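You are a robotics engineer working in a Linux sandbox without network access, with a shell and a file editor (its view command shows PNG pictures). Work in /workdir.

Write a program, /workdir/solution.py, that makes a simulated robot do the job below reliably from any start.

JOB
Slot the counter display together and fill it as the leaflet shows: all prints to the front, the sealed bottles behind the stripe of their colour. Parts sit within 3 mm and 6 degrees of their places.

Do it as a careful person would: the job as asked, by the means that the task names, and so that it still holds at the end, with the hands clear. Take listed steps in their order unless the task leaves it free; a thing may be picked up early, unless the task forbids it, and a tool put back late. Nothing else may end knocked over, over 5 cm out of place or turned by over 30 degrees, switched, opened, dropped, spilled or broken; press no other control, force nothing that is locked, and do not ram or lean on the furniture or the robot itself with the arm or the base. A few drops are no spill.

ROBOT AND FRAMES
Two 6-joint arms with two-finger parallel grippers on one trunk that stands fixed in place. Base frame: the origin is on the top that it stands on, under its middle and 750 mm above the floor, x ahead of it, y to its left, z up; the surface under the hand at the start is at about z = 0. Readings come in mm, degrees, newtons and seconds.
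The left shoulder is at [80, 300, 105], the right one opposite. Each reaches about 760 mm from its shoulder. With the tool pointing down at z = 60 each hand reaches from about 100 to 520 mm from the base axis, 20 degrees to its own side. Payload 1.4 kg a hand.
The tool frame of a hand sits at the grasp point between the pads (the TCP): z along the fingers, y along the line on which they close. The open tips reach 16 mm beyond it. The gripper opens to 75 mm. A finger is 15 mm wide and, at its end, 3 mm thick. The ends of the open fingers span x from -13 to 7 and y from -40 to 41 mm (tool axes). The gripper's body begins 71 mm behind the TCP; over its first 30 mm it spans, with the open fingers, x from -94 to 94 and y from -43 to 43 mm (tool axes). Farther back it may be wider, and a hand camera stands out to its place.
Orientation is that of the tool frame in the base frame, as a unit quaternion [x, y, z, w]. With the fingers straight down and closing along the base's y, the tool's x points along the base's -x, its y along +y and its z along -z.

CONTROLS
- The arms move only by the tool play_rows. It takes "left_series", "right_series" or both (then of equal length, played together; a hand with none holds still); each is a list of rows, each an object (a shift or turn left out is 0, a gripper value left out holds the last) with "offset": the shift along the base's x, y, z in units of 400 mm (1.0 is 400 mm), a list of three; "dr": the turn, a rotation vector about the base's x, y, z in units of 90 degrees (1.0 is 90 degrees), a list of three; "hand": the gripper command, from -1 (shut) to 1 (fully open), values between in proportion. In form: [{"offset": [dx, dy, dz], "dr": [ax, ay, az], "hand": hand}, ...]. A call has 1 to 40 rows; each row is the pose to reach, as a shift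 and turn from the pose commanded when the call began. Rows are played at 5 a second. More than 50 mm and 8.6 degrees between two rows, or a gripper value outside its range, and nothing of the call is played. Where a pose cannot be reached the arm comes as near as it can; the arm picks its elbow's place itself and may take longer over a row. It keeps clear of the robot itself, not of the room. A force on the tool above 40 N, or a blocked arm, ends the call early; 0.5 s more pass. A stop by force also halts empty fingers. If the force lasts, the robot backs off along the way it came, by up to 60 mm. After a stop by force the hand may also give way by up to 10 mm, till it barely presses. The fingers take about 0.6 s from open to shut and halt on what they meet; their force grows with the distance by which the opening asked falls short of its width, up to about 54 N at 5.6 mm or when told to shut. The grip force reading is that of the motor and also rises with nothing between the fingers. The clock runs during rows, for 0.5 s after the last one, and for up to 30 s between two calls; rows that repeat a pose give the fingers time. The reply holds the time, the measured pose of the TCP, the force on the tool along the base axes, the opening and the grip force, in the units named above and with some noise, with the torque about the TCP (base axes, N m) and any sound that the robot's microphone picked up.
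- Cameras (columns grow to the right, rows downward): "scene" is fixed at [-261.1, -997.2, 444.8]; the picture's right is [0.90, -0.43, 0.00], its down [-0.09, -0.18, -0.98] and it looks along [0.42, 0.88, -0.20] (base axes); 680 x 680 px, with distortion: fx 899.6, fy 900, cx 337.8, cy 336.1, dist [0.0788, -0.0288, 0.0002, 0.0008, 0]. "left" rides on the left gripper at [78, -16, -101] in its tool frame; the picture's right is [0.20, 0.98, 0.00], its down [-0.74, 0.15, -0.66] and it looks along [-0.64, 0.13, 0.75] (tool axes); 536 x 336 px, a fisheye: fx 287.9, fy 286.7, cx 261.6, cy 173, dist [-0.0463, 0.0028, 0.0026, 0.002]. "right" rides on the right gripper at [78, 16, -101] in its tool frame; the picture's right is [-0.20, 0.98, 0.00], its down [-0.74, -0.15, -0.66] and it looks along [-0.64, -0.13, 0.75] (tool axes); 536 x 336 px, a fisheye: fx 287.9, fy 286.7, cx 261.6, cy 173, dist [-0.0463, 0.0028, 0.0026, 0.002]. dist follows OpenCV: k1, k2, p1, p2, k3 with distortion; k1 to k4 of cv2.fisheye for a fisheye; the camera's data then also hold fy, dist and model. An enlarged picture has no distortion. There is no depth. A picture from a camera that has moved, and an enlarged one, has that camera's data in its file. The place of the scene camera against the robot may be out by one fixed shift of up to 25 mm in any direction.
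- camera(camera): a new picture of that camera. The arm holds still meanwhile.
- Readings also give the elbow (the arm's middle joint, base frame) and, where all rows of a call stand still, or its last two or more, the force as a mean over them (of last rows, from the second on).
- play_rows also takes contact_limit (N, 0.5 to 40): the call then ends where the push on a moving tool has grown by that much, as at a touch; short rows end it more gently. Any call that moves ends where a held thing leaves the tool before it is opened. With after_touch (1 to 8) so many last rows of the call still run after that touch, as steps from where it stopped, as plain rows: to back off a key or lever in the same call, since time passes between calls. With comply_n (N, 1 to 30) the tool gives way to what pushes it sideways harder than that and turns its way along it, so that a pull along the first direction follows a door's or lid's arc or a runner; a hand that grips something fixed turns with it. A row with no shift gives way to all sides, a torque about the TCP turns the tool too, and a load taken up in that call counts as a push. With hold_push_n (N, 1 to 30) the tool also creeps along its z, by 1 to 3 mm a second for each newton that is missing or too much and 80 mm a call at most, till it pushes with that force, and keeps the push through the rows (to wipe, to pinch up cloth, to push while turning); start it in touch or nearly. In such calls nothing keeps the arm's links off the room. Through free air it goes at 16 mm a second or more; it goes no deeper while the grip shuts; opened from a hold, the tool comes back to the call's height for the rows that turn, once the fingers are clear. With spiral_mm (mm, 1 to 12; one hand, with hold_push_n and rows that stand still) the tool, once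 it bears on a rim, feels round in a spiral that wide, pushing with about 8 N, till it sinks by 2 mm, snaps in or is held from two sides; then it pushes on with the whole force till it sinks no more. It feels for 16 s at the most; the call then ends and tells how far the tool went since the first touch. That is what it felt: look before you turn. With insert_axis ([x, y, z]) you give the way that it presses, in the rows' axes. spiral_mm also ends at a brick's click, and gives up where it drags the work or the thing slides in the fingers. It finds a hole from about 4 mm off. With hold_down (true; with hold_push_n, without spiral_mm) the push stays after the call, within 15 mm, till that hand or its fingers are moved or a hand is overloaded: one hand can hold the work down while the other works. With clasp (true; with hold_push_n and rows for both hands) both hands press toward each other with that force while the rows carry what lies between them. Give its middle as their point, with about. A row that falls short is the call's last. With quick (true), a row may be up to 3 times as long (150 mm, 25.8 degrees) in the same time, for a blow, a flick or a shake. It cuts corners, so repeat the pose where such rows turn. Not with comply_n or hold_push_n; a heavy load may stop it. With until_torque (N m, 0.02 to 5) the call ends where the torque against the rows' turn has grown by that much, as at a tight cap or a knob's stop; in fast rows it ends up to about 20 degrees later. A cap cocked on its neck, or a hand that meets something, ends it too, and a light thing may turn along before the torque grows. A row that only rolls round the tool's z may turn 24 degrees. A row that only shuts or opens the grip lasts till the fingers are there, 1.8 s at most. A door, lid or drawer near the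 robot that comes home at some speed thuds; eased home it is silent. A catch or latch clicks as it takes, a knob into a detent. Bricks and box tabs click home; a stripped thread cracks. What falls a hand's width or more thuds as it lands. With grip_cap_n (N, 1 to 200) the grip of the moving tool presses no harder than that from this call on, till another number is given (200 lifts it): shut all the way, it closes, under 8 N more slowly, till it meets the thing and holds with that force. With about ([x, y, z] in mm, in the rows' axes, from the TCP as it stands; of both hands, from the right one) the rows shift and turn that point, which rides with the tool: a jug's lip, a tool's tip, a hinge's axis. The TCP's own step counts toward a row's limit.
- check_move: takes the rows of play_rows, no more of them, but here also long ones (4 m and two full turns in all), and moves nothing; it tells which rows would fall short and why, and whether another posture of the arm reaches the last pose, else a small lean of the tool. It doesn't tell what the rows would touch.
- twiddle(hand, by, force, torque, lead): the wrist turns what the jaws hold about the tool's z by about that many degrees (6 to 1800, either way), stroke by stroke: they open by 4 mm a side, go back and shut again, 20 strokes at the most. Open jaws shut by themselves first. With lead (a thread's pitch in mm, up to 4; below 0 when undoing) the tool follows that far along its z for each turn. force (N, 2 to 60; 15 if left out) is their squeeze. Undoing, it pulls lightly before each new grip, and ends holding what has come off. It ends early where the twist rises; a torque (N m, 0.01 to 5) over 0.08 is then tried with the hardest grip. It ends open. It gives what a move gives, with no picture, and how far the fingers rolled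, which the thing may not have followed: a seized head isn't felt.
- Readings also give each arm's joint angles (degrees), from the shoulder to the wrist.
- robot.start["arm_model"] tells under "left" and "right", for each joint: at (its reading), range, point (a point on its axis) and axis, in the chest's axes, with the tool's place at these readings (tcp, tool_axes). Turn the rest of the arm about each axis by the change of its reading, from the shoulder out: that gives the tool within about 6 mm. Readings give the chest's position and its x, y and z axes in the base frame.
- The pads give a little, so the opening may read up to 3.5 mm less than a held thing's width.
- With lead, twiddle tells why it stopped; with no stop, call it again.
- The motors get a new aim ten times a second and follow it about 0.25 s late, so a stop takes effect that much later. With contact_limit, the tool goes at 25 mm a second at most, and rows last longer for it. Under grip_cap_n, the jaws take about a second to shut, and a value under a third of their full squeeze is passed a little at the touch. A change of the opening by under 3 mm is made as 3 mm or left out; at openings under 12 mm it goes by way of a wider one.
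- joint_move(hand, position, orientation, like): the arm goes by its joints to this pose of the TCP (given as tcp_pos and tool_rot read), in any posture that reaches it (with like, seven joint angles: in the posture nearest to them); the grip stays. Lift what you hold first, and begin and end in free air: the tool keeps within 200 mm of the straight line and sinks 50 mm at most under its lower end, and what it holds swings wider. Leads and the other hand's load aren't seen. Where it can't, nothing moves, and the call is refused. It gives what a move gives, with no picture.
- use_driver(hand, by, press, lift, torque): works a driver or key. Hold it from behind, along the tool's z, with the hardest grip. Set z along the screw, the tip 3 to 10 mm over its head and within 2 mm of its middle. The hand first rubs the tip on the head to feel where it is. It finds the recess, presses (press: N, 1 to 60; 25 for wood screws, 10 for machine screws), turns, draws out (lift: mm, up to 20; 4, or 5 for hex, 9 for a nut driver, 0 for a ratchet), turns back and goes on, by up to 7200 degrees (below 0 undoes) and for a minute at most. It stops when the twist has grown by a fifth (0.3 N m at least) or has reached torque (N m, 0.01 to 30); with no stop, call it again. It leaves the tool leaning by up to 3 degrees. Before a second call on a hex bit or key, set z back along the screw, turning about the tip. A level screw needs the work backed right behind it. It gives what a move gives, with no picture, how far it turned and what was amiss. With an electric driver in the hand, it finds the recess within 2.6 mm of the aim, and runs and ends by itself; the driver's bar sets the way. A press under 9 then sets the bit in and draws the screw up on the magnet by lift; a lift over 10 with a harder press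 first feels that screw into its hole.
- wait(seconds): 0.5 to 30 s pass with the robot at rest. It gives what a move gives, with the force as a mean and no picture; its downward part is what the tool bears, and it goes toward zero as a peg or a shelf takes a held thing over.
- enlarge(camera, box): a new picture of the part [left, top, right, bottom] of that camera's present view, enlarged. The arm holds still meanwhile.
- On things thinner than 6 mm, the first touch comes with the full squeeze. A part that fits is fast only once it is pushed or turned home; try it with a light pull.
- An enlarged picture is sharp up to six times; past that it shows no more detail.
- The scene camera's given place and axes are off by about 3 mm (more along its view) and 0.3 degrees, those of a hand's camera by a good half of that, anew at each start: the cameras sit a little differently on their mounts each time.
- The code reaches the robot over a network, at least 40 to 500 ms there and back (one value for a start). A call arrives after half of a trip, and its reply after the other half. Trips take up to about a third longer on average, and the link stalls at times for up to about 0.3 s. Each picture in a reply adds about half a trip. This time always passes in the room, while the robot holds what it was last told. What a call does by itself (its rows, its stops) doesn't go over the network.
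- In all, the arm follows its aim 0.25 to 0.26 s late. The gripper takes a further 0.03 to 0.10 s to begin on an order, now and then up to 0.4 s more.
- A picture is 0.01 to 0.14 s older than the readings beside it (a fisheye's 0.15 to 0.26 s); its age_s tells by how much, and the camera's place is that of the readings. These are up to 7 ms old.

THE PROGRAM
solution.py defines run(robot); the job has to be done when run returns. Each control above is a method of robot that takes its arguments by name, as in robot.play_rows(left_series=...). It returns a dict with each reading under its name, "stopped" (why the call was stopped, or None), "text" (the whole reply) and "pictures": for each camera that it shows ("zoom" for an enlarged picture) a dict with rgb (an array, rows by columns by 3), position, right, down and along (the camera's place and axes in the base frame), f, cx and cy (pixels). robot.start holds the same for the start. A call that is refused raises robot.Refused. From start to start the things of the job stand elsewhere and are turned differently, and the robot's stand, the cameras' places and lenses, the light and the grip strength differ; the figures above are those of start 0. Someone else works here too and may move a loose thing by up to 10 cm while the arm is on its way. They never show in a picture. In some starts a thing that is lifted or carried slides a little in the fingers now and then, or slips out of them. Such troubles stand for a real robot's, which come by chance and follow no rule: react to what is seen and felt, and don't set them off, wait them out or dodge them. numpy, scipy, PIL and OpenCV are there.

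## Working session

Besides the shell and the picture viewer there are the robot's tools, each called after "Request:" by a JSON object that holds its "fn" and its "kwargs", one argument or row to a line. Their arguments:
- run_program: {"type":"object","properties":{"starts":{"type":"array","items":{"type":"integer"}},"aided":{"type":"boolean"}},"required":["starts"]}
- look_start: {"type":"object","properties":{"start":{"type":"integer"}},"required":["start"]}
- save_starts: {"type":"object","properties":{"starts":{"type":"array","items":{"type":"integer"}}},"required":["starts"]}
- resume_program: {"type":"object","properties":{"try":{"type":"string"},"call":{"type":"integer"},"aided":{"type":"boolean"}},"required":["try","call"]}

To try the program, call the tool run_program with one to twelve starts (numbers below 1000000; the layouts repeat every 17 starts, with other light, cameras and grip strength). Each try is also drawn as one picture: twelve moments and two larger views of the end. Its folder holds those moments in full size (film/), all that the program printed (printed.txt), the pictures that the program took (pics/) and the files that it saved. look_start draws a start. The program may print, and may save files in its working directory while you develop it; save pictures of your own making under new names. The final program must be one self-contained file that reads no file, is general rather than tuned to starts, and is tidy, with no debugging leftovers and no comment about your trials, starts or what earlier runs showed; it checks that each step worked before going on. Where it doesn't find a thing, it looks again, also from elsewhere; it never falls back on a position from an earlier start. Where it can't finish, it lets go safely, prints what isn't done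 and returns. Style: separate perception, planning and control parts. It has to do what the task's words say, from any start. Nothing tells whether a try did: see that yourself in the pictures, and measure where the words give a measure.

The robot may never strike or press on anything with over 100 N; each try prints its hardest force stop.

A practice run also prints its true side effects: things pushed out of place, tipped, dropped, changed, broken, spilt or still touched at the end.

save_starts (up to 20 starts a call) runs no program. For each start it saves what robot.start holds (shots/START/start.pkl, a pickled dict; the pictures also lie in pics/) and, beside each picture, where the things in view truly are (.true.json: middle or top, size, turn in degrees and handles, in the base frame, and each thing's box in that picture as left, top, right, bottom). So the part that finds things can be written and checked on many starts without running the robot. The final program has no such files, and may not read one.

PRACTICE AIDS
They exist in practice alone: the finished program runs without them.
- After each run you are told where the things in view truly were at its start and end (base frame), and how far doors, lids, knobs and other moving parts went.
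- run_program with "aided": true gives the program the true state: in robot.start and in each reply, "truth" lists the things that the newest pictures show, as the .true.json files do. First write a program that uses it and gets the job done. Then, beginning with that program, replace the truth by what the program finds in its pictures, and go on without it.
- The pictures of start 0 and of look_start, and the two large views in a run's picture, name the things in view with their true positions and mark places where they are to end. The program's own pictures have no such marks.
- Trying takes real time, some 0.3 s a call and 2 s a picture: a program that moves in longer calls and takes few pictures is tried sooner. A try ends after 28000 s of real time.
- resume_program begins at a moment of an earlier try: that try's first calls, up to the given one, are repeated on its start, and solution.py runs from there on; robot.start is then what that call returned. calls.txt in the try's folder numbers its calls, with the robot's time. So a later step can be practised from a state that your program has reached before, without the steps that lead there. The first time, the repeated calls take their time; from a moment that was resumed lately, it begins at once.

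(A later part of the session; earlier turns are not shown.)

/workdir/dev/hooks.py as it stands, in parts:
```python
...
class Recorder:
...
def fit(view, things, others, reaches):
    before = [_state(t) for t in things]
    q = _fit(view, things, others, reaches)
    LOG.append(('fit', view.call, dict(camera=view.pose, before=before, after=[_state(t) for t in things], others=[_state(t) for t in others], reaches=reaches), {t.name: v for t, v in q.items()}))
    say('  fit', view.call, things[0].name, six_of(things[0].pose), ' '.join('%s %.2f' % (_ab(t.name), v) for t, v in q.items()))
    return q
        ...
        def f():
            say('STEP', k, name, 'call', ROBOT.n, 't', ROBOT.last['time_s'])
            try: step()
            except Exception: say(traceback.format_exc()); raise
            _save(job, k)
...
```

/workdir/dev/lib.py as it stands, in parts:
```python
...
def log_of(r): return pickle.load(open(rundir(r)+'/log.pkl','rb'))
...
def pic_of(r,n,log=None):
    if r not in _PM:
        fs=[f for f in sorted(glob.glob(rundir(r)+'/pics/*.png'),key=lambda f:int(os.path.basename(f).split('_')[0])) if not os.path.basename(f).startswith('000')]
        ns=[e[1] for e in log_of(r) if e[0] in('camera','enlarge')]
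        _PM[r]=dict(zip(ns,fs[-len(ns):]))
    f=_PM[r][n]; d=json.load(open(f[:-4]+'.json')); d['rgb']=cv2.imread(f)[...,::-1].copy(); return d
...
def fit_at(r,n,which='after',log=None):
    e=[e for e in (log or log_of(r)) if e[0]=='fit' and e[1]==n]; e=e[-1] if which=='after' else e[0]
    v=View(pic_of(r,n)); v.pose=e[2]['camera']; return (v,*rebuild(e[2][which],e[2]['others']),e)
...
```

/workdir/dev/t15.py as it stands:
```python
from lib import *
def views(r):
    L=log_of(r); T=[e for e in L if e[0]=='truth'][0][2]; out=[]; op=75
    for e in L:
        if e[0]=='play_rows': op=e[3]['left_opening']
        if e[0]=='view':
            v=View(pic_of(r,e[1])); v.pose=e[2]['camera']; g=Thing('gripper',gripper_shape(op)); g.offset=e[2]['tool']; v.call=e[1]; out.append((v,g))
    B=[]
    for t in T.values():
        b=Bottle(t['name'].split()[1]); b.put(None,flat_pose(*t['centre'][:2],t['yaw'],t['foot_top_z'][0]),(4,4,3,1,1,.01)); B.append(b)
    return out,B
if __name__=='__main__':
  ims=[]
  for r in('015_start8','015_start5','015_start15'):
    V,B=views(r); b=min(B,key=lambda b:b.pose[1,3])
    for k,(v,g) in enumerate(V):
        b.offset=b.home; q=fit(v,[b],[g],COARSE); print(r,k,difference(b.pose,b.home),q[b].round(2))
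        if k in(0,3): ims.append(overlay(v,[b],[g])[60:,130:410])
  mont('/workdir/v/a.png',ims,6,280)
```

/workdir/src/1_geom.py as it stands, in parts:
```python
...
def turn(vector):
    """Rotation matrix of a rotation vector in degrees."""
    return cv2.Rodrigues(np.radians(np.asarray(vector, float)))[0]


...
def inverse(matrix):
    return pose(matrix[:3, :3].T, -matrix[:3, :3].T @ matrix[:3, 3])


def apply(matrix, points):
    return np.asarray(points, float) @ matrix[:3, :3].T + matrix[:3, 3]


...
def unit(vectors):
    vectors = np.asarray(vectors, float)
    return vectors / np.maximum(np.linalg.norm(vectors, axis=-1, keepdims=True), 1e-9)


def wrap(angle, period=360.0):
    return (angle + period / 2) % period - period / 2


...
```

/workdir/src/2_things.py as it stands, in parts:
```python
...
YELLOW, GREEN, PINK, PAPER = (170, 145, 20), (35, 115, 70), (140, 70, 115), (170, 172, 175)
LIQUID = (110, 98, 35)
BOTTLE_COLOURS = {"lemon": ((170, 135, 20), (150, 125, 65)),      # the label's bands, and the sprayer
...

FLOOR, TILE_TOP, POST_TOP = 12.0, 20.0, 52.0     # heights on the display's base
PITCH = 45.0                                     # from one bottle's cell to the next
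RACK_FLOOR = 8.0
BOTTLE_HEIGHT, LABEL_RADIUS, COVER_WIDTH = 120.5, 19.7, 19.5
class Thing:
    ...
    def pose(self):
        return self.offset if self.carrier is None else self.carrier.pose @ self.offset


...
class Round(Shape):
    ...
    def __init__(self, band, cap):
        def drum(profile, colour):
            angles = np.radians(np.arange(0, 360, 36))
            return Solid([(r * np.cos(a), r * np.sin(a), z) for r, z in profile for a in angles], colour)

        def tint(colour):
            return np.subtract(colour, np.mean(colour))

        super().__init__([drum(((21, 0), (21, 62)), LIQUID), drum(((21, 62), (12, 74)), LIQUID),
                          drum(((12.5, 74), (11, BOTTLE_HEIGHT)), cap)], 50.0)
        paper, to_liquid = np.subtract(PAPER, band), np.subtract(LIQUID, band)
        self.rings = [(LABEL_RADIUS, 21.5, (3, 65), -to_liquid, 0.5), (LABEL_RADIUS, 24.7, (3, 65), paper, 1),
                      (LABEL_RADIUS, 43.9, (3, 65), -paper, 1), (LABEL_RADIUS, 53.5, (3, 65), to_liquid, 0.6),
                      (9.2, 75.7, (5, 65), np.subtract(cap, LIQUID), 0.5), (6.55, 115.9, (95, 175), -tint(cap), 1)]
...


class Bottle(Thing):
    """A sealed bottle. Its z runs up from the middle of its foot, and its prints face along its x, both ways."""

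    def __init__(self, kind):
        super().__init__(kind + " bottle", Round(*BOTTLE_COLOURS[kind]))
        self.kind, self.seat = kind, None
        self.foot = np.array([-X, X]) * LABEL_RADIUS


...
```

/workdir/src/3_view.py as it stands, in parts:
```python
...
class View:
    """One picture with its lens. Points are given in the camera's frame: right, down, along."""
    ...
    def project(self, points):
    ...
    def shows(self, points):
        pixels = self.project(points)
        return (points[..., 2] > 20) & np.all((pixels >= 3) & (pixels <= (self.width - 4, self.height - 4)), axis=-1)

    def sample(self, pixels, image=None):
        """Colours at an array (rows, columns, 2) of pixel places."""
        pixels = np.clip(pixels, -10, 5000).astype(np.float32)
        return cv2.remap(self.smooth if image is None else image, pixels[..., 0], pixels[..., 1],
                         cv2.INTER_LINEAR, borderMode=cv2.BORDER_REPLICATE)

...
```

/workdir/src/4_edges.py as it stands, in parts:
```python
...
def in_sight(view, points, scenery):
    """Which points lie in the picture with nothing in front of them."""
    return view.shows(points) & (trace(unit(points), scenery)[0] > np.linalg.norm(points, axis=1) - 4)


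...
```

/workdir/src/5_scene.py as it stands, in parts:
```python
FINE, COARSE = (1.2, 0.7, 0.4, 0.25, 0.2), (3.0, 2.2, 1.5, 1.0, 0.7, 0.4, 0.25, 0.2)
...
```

View /workdir/v/a.png

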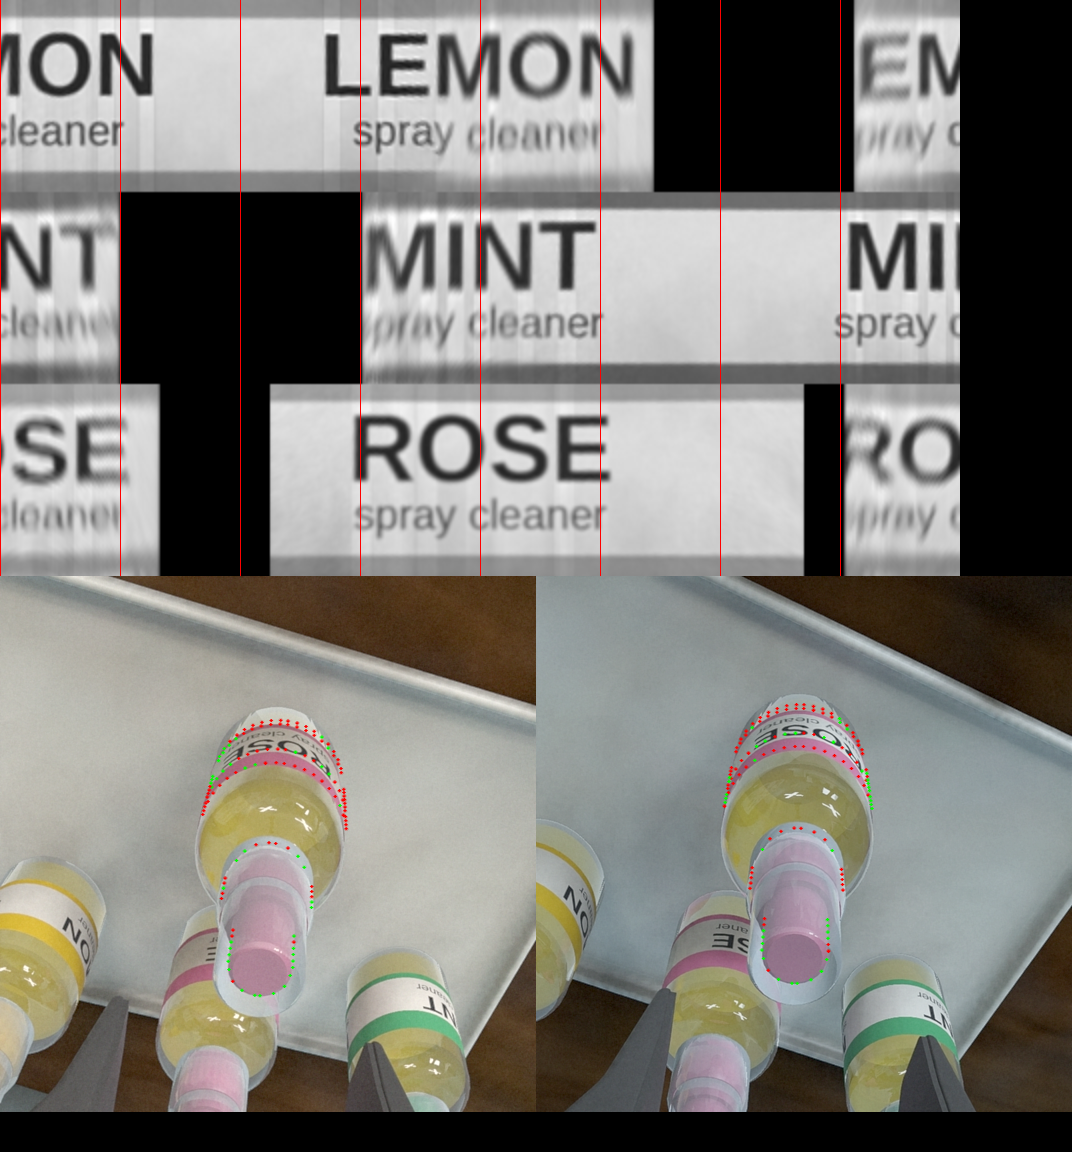

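```bash
cd /workdir; python3 - <<'E'
p='/workdir/src/2_things.py'; s=open(p).read()
a=s.index('        paper, to_liquid ='); b=s.index('class Bottle')
s=s[:a]+'''        to_liquid = tint(LIQUID) - tint(band)
        self.rings = [(LABEL_RADIUS, 21.5, (3, 65), -to_liquid, 0.4), (LABEL_RADIUS, 24.7, (3, 65), -tint(band), 1),
                      (LABEL_RADIUS, 43.9, (3, 65), tint(band), 1), (LABEL_RADIUS, 53.5, (3, 65), to_liquid, 0.6),
                      (9.2, 75.7, (5, 65), tint(cap) - tint(LIQUID), 0.4), (6.55, 115.9, (95, 175), -tint(cap), 1)]
        self.flanks = [(LABEL_RADIUS, (45, 53), -tint(band), 0.6), (LABEL_RADIUS, (26, 43), -np.array(PAPER), 0.4),
                       (10.7, (80, 92), -tint(cap), 0.5), (6.9, (102, 115), -tint(cap), 0.8)]


'''+s[b:]
open(p,'w').write(s)
E
cd dev; cat > t18.py <<'E'
from t15 import *
acc=pickle.load(open('/workdir/v/labels.pkl','rb'))
for k,(a,w) in acc.items():
    a=a[:,:240]+a[:,240:]; w=w[:,:240]+w[:,240:]; im=np.roll(a/w,120,1)   # columns -90..90
    d=1-im[17:48].mean(0); d=np.clip(d-.03,0,1); d=np.convolve(d,np.ones(4)/4,'same')[120-80:120+81:4]
    print(k,''.join(str(int(min(9,round(x/.8*9)))) for x in d),d.max())
for r in('014_start0','014_start1','014_start8','015_start5','015_start15'):
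    V,B=views(r); out={}
    for v,g in V[:4]:
        for b in B:
            b.offset=b.home
            q=fit(v,[b],[g]+[o for o in B if o is not b],FINE)[b]
            if q<.5: continue
            P=inverse(v.pose)@b.pose; e=inverse(P)[:3,3]; az=np.degrees(np.arctan2(e[1],e[0]))
            for n,rr,zs in(('white',19.7,(26.5,)),('band',19.7,(47,50)),('liq',19.7,(57,62)),('collar',10.7,(82,88)),('button',6.9,(104,110))):
                p=np.array([turn(Z*(az+a))@(rr,0,z) for a in(-30,-10,10,30) for z in zs]); p=apply(P,p)
                m=in_sight(v,p,[(o.shape,inverse(v.pose)@o.pose) for o in B+[g] if o is not b])
                out.setdefault((b.kind if n not in('white','liq') else '',n),[]).extend(v.sample(v.project(p)[None])[0][m])
    W=np.median(out['','white'],0); print(r,W)
    for k,c in sorted(out.items()):
        c=np.array(c)/W; f=np.c_[(c[:,0]-c[:,1]),(c[:,0]+c[:,1])/2-c[:,2]]/c.mean(1,keepdims=True)
        print('  ',k[0][:1],k[1][:3],np.median(f,0),np.std(f,0),end='')
    print()
E
OMP_NUM_THREADS=1 python3 t18.py
```

```text
lemon 06711110864443056433457036322363085333840 0.7302941982797457
mint 00000039443445802830853335701149211000000 0.77223133333225
rose 00001852247304632236402643453067333310000 0.7311108594235722
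014_start0 [144.27 140.34 129.82]
    liq [0.09 0.55] [0.04 0.13]    whi [ 0.02 -0.01] [0.07 0.05]   l ban [0.23 0.97] [0.05 0.07]   l but [0.1  0.36] [0.04 0.08]   l col [0.09 0.33] [0.05 0.1 ]   m ban [-0.71  0.08] [0.06 0.05]   m but [-0.37 -0.06] [0.03 0.02]   m col [-0.31 -0.08] [0.07 0.02]   r ban [ 0.55 -0.01] [0.04 0.04]   r but [ 0.32 -0.06] [0.04 0.02]   r col [ 0.26 -0.07] [0.07 0.02]
014_start1 [129.77 132.39 123.87]
    liq [0.12 0.52] [0.04 0.13]    whi [0.05 0.  ] [0.06 0.04]   l ban [0.26 0.98] [0.04 0.15]   l but [0.15 0.36] [0.03 0.06]   l col [0.1  0.24] [0.05 0.12]   m ban [-0.71  0.06] [0.05 0.04]   m but [-0.36 -0.04] [0.03 0.03]   m col [-0.3  -0.06] [0.07 0.02]   r ban [0.59 0.03] [0.03 0.03]   r but [ 0.33 -0.03] [0.05 0.03]   r col [ 0.22 -0.06] [0.07 0.02]
014_start8 [126.87 132.8  130.1 ]
    liq [0.08 0.51] [0.04 0.14]    whi [ 0.02 -0.01] [0.07 0.05]   l ban [0.22 0.96] [0.08 0.12]   l but [0.1  0.36] [0.05 0.08]   l col [0.07 0.27] [0.05 0.12]   m ban [-0.74  0.07] [0.06 0.05]   m but [-0.36 -0.07] [0.03 0.02]   m col [-0.3  -0.09] [0.07 0.02]   r ban [ 0.54 -0.01] [0.05 0.04]   r but [ 0.27 -0.07] [0.05 0.03]   r col [ 0.19 -0.08] [0.09 0.02]
015_start5 [149.34 139.73 134.  ]
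    liq [0.1  0.52] [0.04 0.15]    whi [-0.01 -0.01] [0.02 0.01]   m ban [-0.79  0.07] [0.02 0.01]   m but [-0.32 -0.07] [0.   0.02]   m col [-0.35 -0.03] [0.01 0.  ]   r ban [ 0.62 -0.01] [0.02 0.02]   r but [ 0.27 -0.05] [0.06 0.02]   r col [ 0.34 -0.03] [0.06 0.03]
015_start15 [158.33 154.98 155.53]
    liq [0.1  0.58] [0.04 0.14]    whi [-0.01 -0.01] [0.02 0.01]   l ban [0.24 1.09] [0.02 0.05]   l but [0.07 0.27] [0.03 0.08]   l col [0.1  0.34] [0.03 0.07]   m ban [-0.81  0.07] [0.04 0.01]   m but [-0.28 -0.06] [0.01 0.01]   m col [-0.33 -0.04] [0.02 0.02]
```

```bash
cd /workdir; python3 - <<'E'
p='/workdir/src/2_things.py'; s=open(p).read()
a=s.index('LIQUID = '); b=s.index('\nFLOOR, TILE_TOP')
s=s[:a]+'''LIQUID = (123, 113, 65)
BOTTLE_COLOURS = {"lemon": ((145, 121, 35), (116, 106, 77)),      # the label's bands, and the sprayer
                  "mint": ((66, 138, 95), (81, 115, 104)),
                  "rose": ((128, 72, 100), (112, 84, 104))}
PRINTS = {"lemon": "06711110864443056433457036322363085333840",    # the word's ink, 0 to 9, every 3 degrees round the label
          "mint": "00000039443445802830853335701149211000000",
          "rose": "00001852247304632236402643453067333310000"}
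'''+s[b:]
open(p,'w').write(s)
E
cat > src/4b_bottles.py <<'E'


def hues(colours):
    """Two numbers for a colour whatever its brightness: red against green, and yellow against blue."""
    colours = np.asarray(colours, np.float32)
    return colours @ np.float32([[1, 0.5], [-1, 0.5], [0, -1]]) / (colours.mean(axis=-1, keepdims=True) + 3)


def bottle_likeness(view, white, places, hiding):
    """For each kind: how much the picture looks like such a bottle standing at each place. And how much of it shows."""
    toward = unit((view.pose[:3, 3] - places) * (1, 1, 0))[:, None]
    eye, picture = inverse(view.pose), hues(view.smooth * np.float32(150 / white))
    hidden = np.zeros(picture.shape[:2], np.uint8)
    for thing in hiding:
        for solid in thing.shape.solids:
            corners = apply(eye @ thing.pose, solid.corners)
            spread = (corners[:, None] + np.linspace(0, 1, 6)[:, None, None, None] * (corners - corners[:, None])).reshape(-1, 3)
            if np.any(spread[:, 2] > 5):
                cv2.fillConvexPoly(hidden, cv2.convexHull(view.project(spread[spread[:, 2] > 5]).astype(np.int32)), 1)

    def sight(radius, heights, angles):
        angle, height = np.reshape(np.meshgrid(np.radians(angles), heights), (2, -1, 1))
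        points = places[:, None] + radius * (np.cos(angle) * toward + np.sin(angle) * np.cross(Z, toward)) + height * Z
        points = apply(eye, points)
        pixels = view.project(points)
        return view.sample(pixels, picture), view.shows(points) & (view.sample(pixels, hidden) == 0)

    def match(part, colour, spread):
        return np.mean(part[1] * np.exp(-0.5 * np.sum((part[0] - hues(colour)) ** 2, axis=-1) / spread ** 2), axis=1)

    button, collar = sight(6.5, (102, 109, 115), (-50, 0, 50, 180)), sight(10.5, (79, 85, 91), (-45, 0, 45))
    band, paper = sight(LABEL_RADIUS, (47, 51), (-50, -25, 0, 25, 50)), sight(LABEL_RADIUS, (30, 39), (-50, -25, 0, 25, 50))
    body = sight(18, (60,), (-70, -35, 0, 35, 70))
    shown = np.mean([part[1].mean(axis=1) for part in (button, collar, band, paper)], axis=0)
    plain = match(paper, (100, 100, 100), 0.12) * (0.5 + 0.5 * match(body, LIQUID, 0.25))
    likeness = {}
    for kind, (stripe, cap) in BOTTLE_COLOURS.items():
        sprayer = (match(button, cap, 0.11) + match(collar, cap, 0.13)) / 2
        likeness[kind] = 0.4 * sprayer + 0.6 * (sprayer * match(band, stripe, 0.18) * plain) ** (1 / 2)
    return likeness, shown


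def spot_bottles(views, white, xs, ys, hiding):
    """Places (score, kind, x, y) where the pictures show a standing bottle, the likeliest first."""
    grid = np.mgrid[xs[0]:xs[1]:2.5, ys[0]:ys[1]:2.5, 2:3][..., 0]
    places = grid.reshape(3, -1).T
    found = [bottle_likeness(view, white, places, things) for view, things in zip(views, hiding)]
    shown = np.maximum(sum(shown for _, shown in found), 0.5 + 0.35 * len(views))
    peaks = []
    for kind in BOTTLE_COLOURS:
        score = (sum(likeness[kind] for likeness, _ in found) / shown).reshape(grid.shape[1:]).astype(np.float32)
        score = cv2.GaussianBlur(score, (0, 0), 0.7)
        for i, j in np.argwhere((score == cv2.dilate(score, np.ones((9, 9)))) & (score > 0.12)):
            peaks.append((score[i, j], kind, *grid[:2, i, j]))
    spots = []
    for peak in sorted(peaks, reverse=True):
        if all(np.hypot(peak[2] - x, peak[3] - y) > 34 for _, _, x, y in spots):
            spots.append(peak)
    return spots


def read_print(view, bottle, others):
    """By how much a bottle is to be turned about its axis for its word to lie on the picture's; and the misfit."""
    placed = inverse(view.pose) @ bottle.pose
    eye = inverse(placed)[:3, 3]
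    angles = np.degrees(np.arctan2(eye[1], eye[0])) + np.arange(-58, 59.0)
    around = LABEL_RADIUS * np.stack([np.cos(np.radians(angles)), np.sin(np.radians(angles)), 0 * angles], -1)
    points = apply(placed, around + np.arange(26, 42, 0.5)[:, None, None] * Z)
    shown = in_sight(view, points[-8], [(other.shape, inverse(view.pose) @ other.pose) for other in others])
    if shown.sum() < 60:
        return 0.0, 1.0
    light = view.sample(view.project(points), view.rgb).mean(axis=-1)
    paper = cv2.blur(cv2.dilate(np.percentile(light, 90, axis=0)[None], np.ones((1, 9))), (15, 1))[0]
    ink = (1 - light[-15:].mean(axis=0) / (paper + 1))[shown]
    word = np.array(list(PRINTS[bottle.kind]), float) * 0.8 / 9
    turns = np.arange(-90, 90, 0.5)
    wanted = np.interp(wrap(angles[shown] - turns[:, None], 180), np.arange(-60, 61, 3), word)
    misfit = np.var(wanted - ink, axis=1) + 0.3 * np.mean(wanted + 0.05 - ink, axis=1) ** 2
    return turns[misfit.argmin()], misfit.min() / misfit[np.abs(wrap(turns - turns[misfit.argmin()], 180)) > 8].min()
E
cd dev; cat > t19.py <<'E'
from t15 import *
import time
def white_of(r):
    v,T,O,e=fit_at(r,4,'after') if 0 else (None,)*4
    L=log_of(r); e=[e for e in L if e[0]=='fit' and e[2]['after'][0]['name']=='base'][0]
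    v=View(pic_of(r,e[1])); P=inverse(e[2]['camera'])@e[2]['after'][0]['pose']
    p=np.array([(x,y,TILE_TOP) for x in(-30,-15,15,30) for y in(-45,0,45)])
    return np.median(v.sample(v.project(apply(P,p))[None])[0],0)
if __name__=='__main__':
  for r in('014_start0','014_start1','014_start8'):
    V,B=views(r); W=white_of(r); print(r,W)
    for sel in ([0,1,2],[0],[1],[2],[3],[4]):
        t=time.time(); S=spot_bottles([V[k][0] for k in sel],W,(150,520),(290,600),[[V[k][1]] for k in sel])
        print(sel,'%.1fs'%(time.time()-t),' '.join('%s%.2f(%d)'%(k[0],s,min(np.hypot(*(b.pose[:2,3]-(x,y))) for b in B if b.kind==k)) for s,k,x,y in S[:10]))
    for v,g in V[:6]:
        o=[]
        for b in B:
            b.offset=b.home; others=[g]+[o for o in B if o is not b]
            q=fit(v,[b],others,FINE)[b]
            if q>.3: o.append('%s q%.2f %.1f/%.2f'%(b.kind[0],q,*read_print(v,b,others)))
        print('   ',' | '.join(o))
E
OMP_NUM_THREADS=1 python3 t19.py
```

```text
014_start0 [172.65 171.47 160.42]
[0, 1, 2] 0.6s r0.63(2) m0.52(2) l0.47(2) m0.41(3) l0.40(6) r0.36(0)
[0] 0.2s r0.69(1) m0.62(2) l0.56(2) l0.44(4) r0.41(5) m0.17(51) r0.16(51) l0.15(46)
[1] 0.2s m0.63(3) r0.63(5) l0.58(8) l0.46(5) r0.41(10) l0.15(47)
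[2] 0.2s m0.50(1) l0.42(1) r0.37(3) l0.22(3) l0.12(48)
[3] 0.2s r0.60(2) r0.53(2) m0.51(4) m0.42(5) l0.18(15) r0.17(36) r0.17(44)
[4] 0.2s r0.51(3) m0.39(2) r0.38(1) l0.28(5) l0.26(5)
    l q0.67 10.5/0.83 | m q0.70 0.0/0.51 | r q0.71 -1.5/0.59 | l q0.72 0.0/0.44 | r q0.50 0.0/1.00
    l q0.72 -1.5/0.54 | r q0.59 0.0/0.46 | l q0.72 0.5/0.74 | m q0.73 0.0/0.93 | r q0.56 0.0/1.00
    l q0.56 0.0/1.00 | m q0.58 -1.0/0.67 | r q0.52 0.0/1.00 | l q0.76 -0.5/0.86 | r q0.76 0.0/1.00
    l q0.73 -1.0/0.46 | m q0.54 0.0/0.52 | r q0.63 -1.0/0.45 | l q0.70 0.0/1.00 | m q0.47 0.5/0.69 | r q0.61 -1.5/0.50
    l q0.54 0.0/1.00 | m q0.42 -1.5/0.46 | r q0.74 -36.0/0.96 | l q0.67 -2.0/0.62 | r q0.75 -3.0/0.94
    l q0.69 0.0/1.00 | m q0.86 -0.5/0.19 | r q0.85 -1.0/0.13 | l q0.89 0.5/0.21 | r q0.85 0.0/1.00
014_start1 [157.34 165.01 163.3 ]
[0, 1, 2] 0.6s r0.45(4) m0.43(6) l0.42(5) m0.33(1) r0.32(2) l0.23(4)
[0] 0.2s r0.53(7) m0.50(6) l0.49(5) m0.47(1) l0.19(51) l0.16(106) l0.16(14) l0.15(39) m0.15(57)
[1] 0.2s r0.50(2) r0.49(4) l0.46(4) l0.28(4) m0.19(2) r0.17(59) l0.16(36) l0.13(52)
[2] 0.2s m0.42(3) r0.37(2) l0.21(7) l0.16(30) l0.14(58)
[3] 0.2s r0.51(2) l0.47(2) r0.45(4) m0.41(3) m0.38(3) l0.31(4) r0.17(48) l0.17(55) r0.17(47) m0.15(39)
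[4] 0.2s l0.53(2) r0.46(2) r0.42(2) l0.27(4) m0.21(13) r0.19(47) r0.16(41)
    m q0.61 -1.5/0.74 | l q0.70 -1.0/0.47 | m q0.63 -1.0/0.27 | r q0.65 -1.5/0.56
    l q0.46 0.0/1.00 | r q0.51 -0.5/0.44 | l q0.63 1.0/0.41 | m q0.34 0.0/1.00 | r q0.59 -0.5/0.54
    l q0.58 0.0/1.00 | m q0.59 -1.0/0.69 | l q0.69 -1.5/0.95 | m q0.78 -10.0/0.57 | r q0.67 0.0/1.00
    l q0.71 -1.5/0.57 | m q0.54 -0.5/0.50 | r q0.73 -1.0/0.56 | l q0.57 -1.0/0.51 | m q0.74 0.0/0.57 | r q0.49 -1.5/0.50
    l q0.74 -1.5/0.76 | r q0.69 0.0/1.00 | l q0.64 -0.5/0.59 | m q0.44 0.0/1.00 | r q0.68 -2.0/0.56
    l q0.85 0.0/1.00 | m q0.45 0.0/1.00 | r q0.78 0.0/1.00 | l q0.91 0.5/0.19 | m q0.77 0.0/1.00 | r q0.79 0.0/1.00
014_start8 [148.75 161.21 162.13]
[0, 1, 2] 0.6s m0.52(3) r0.51(3) r0.42(4) m0.41(5) l0.41(5) l0.41(4)
[0] 0.2s m0.64(3) r0.63(4) r0.60(3) m0.53(6) l0.39(4) l0.26(8) l0.23(28) r0.17(52) m0.14(44) l0.13(31)
[1] 0.2s l0.62(4) l0.54(4) m0.47(1) r0.45(3) m0.23(6) l0.15(49) l0.13(58)
[2] 0.2s m0.38(3) r0.35(2) l0.33(4) r0.30(1) l0.27(5)
[3] 0.2s l0.53(3) r0.50(4) r0.22(5) m0.19(13) l0.14(42)
[4] 0.2s r0.59(2) m0.37(3) l0.31(3) r0.31(3) l0.25(3)
    l q0.37 0.0/1.00 | m q0.51 -2.5/0.72 | r q0.61 -2.0/0.48 | l q0.71 -2.5/0.40 | m q0.67 -0.5/0.46 | r q0.66 -2.0/0.47
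    l q0.77 -0.5/0.40 | m q0.74 2.0/0.64 | r q0.64 -1.0/0.45 | l q0.80 0.0/0.50 | m q0.53 -0.5/0.21 | r q0.62 -1.0/0.19
    l q0.65 0.0/1.00 | m q0.44 42.0/0.91 | r q0.75 -3.0/0.59 | l q0.81 -1.0/0.62 | r q0.73 0.0/1.00
    l q0.74 -1.0/0.40 | r q0.52 0.0/1.00 | m q0.65 0.0/1.00 | r q0.55 -1.5/0.45
    l q0.64 -1.5/0.79 | m q0.44 -2.0/0.35 | r q0.71 -34.5/0.97 | l q0.64 -2.0/0.53 | m q0.81 -0.5/0.72 | r q0.76 -2.5/0.59
    l q0.81 0.0/1.00 | m q0.85 -1.0/0.18 | r q0.84 0.0/1.00 | l q0.90 0.0/0.16 | r q0.82 0.0/1.00
```

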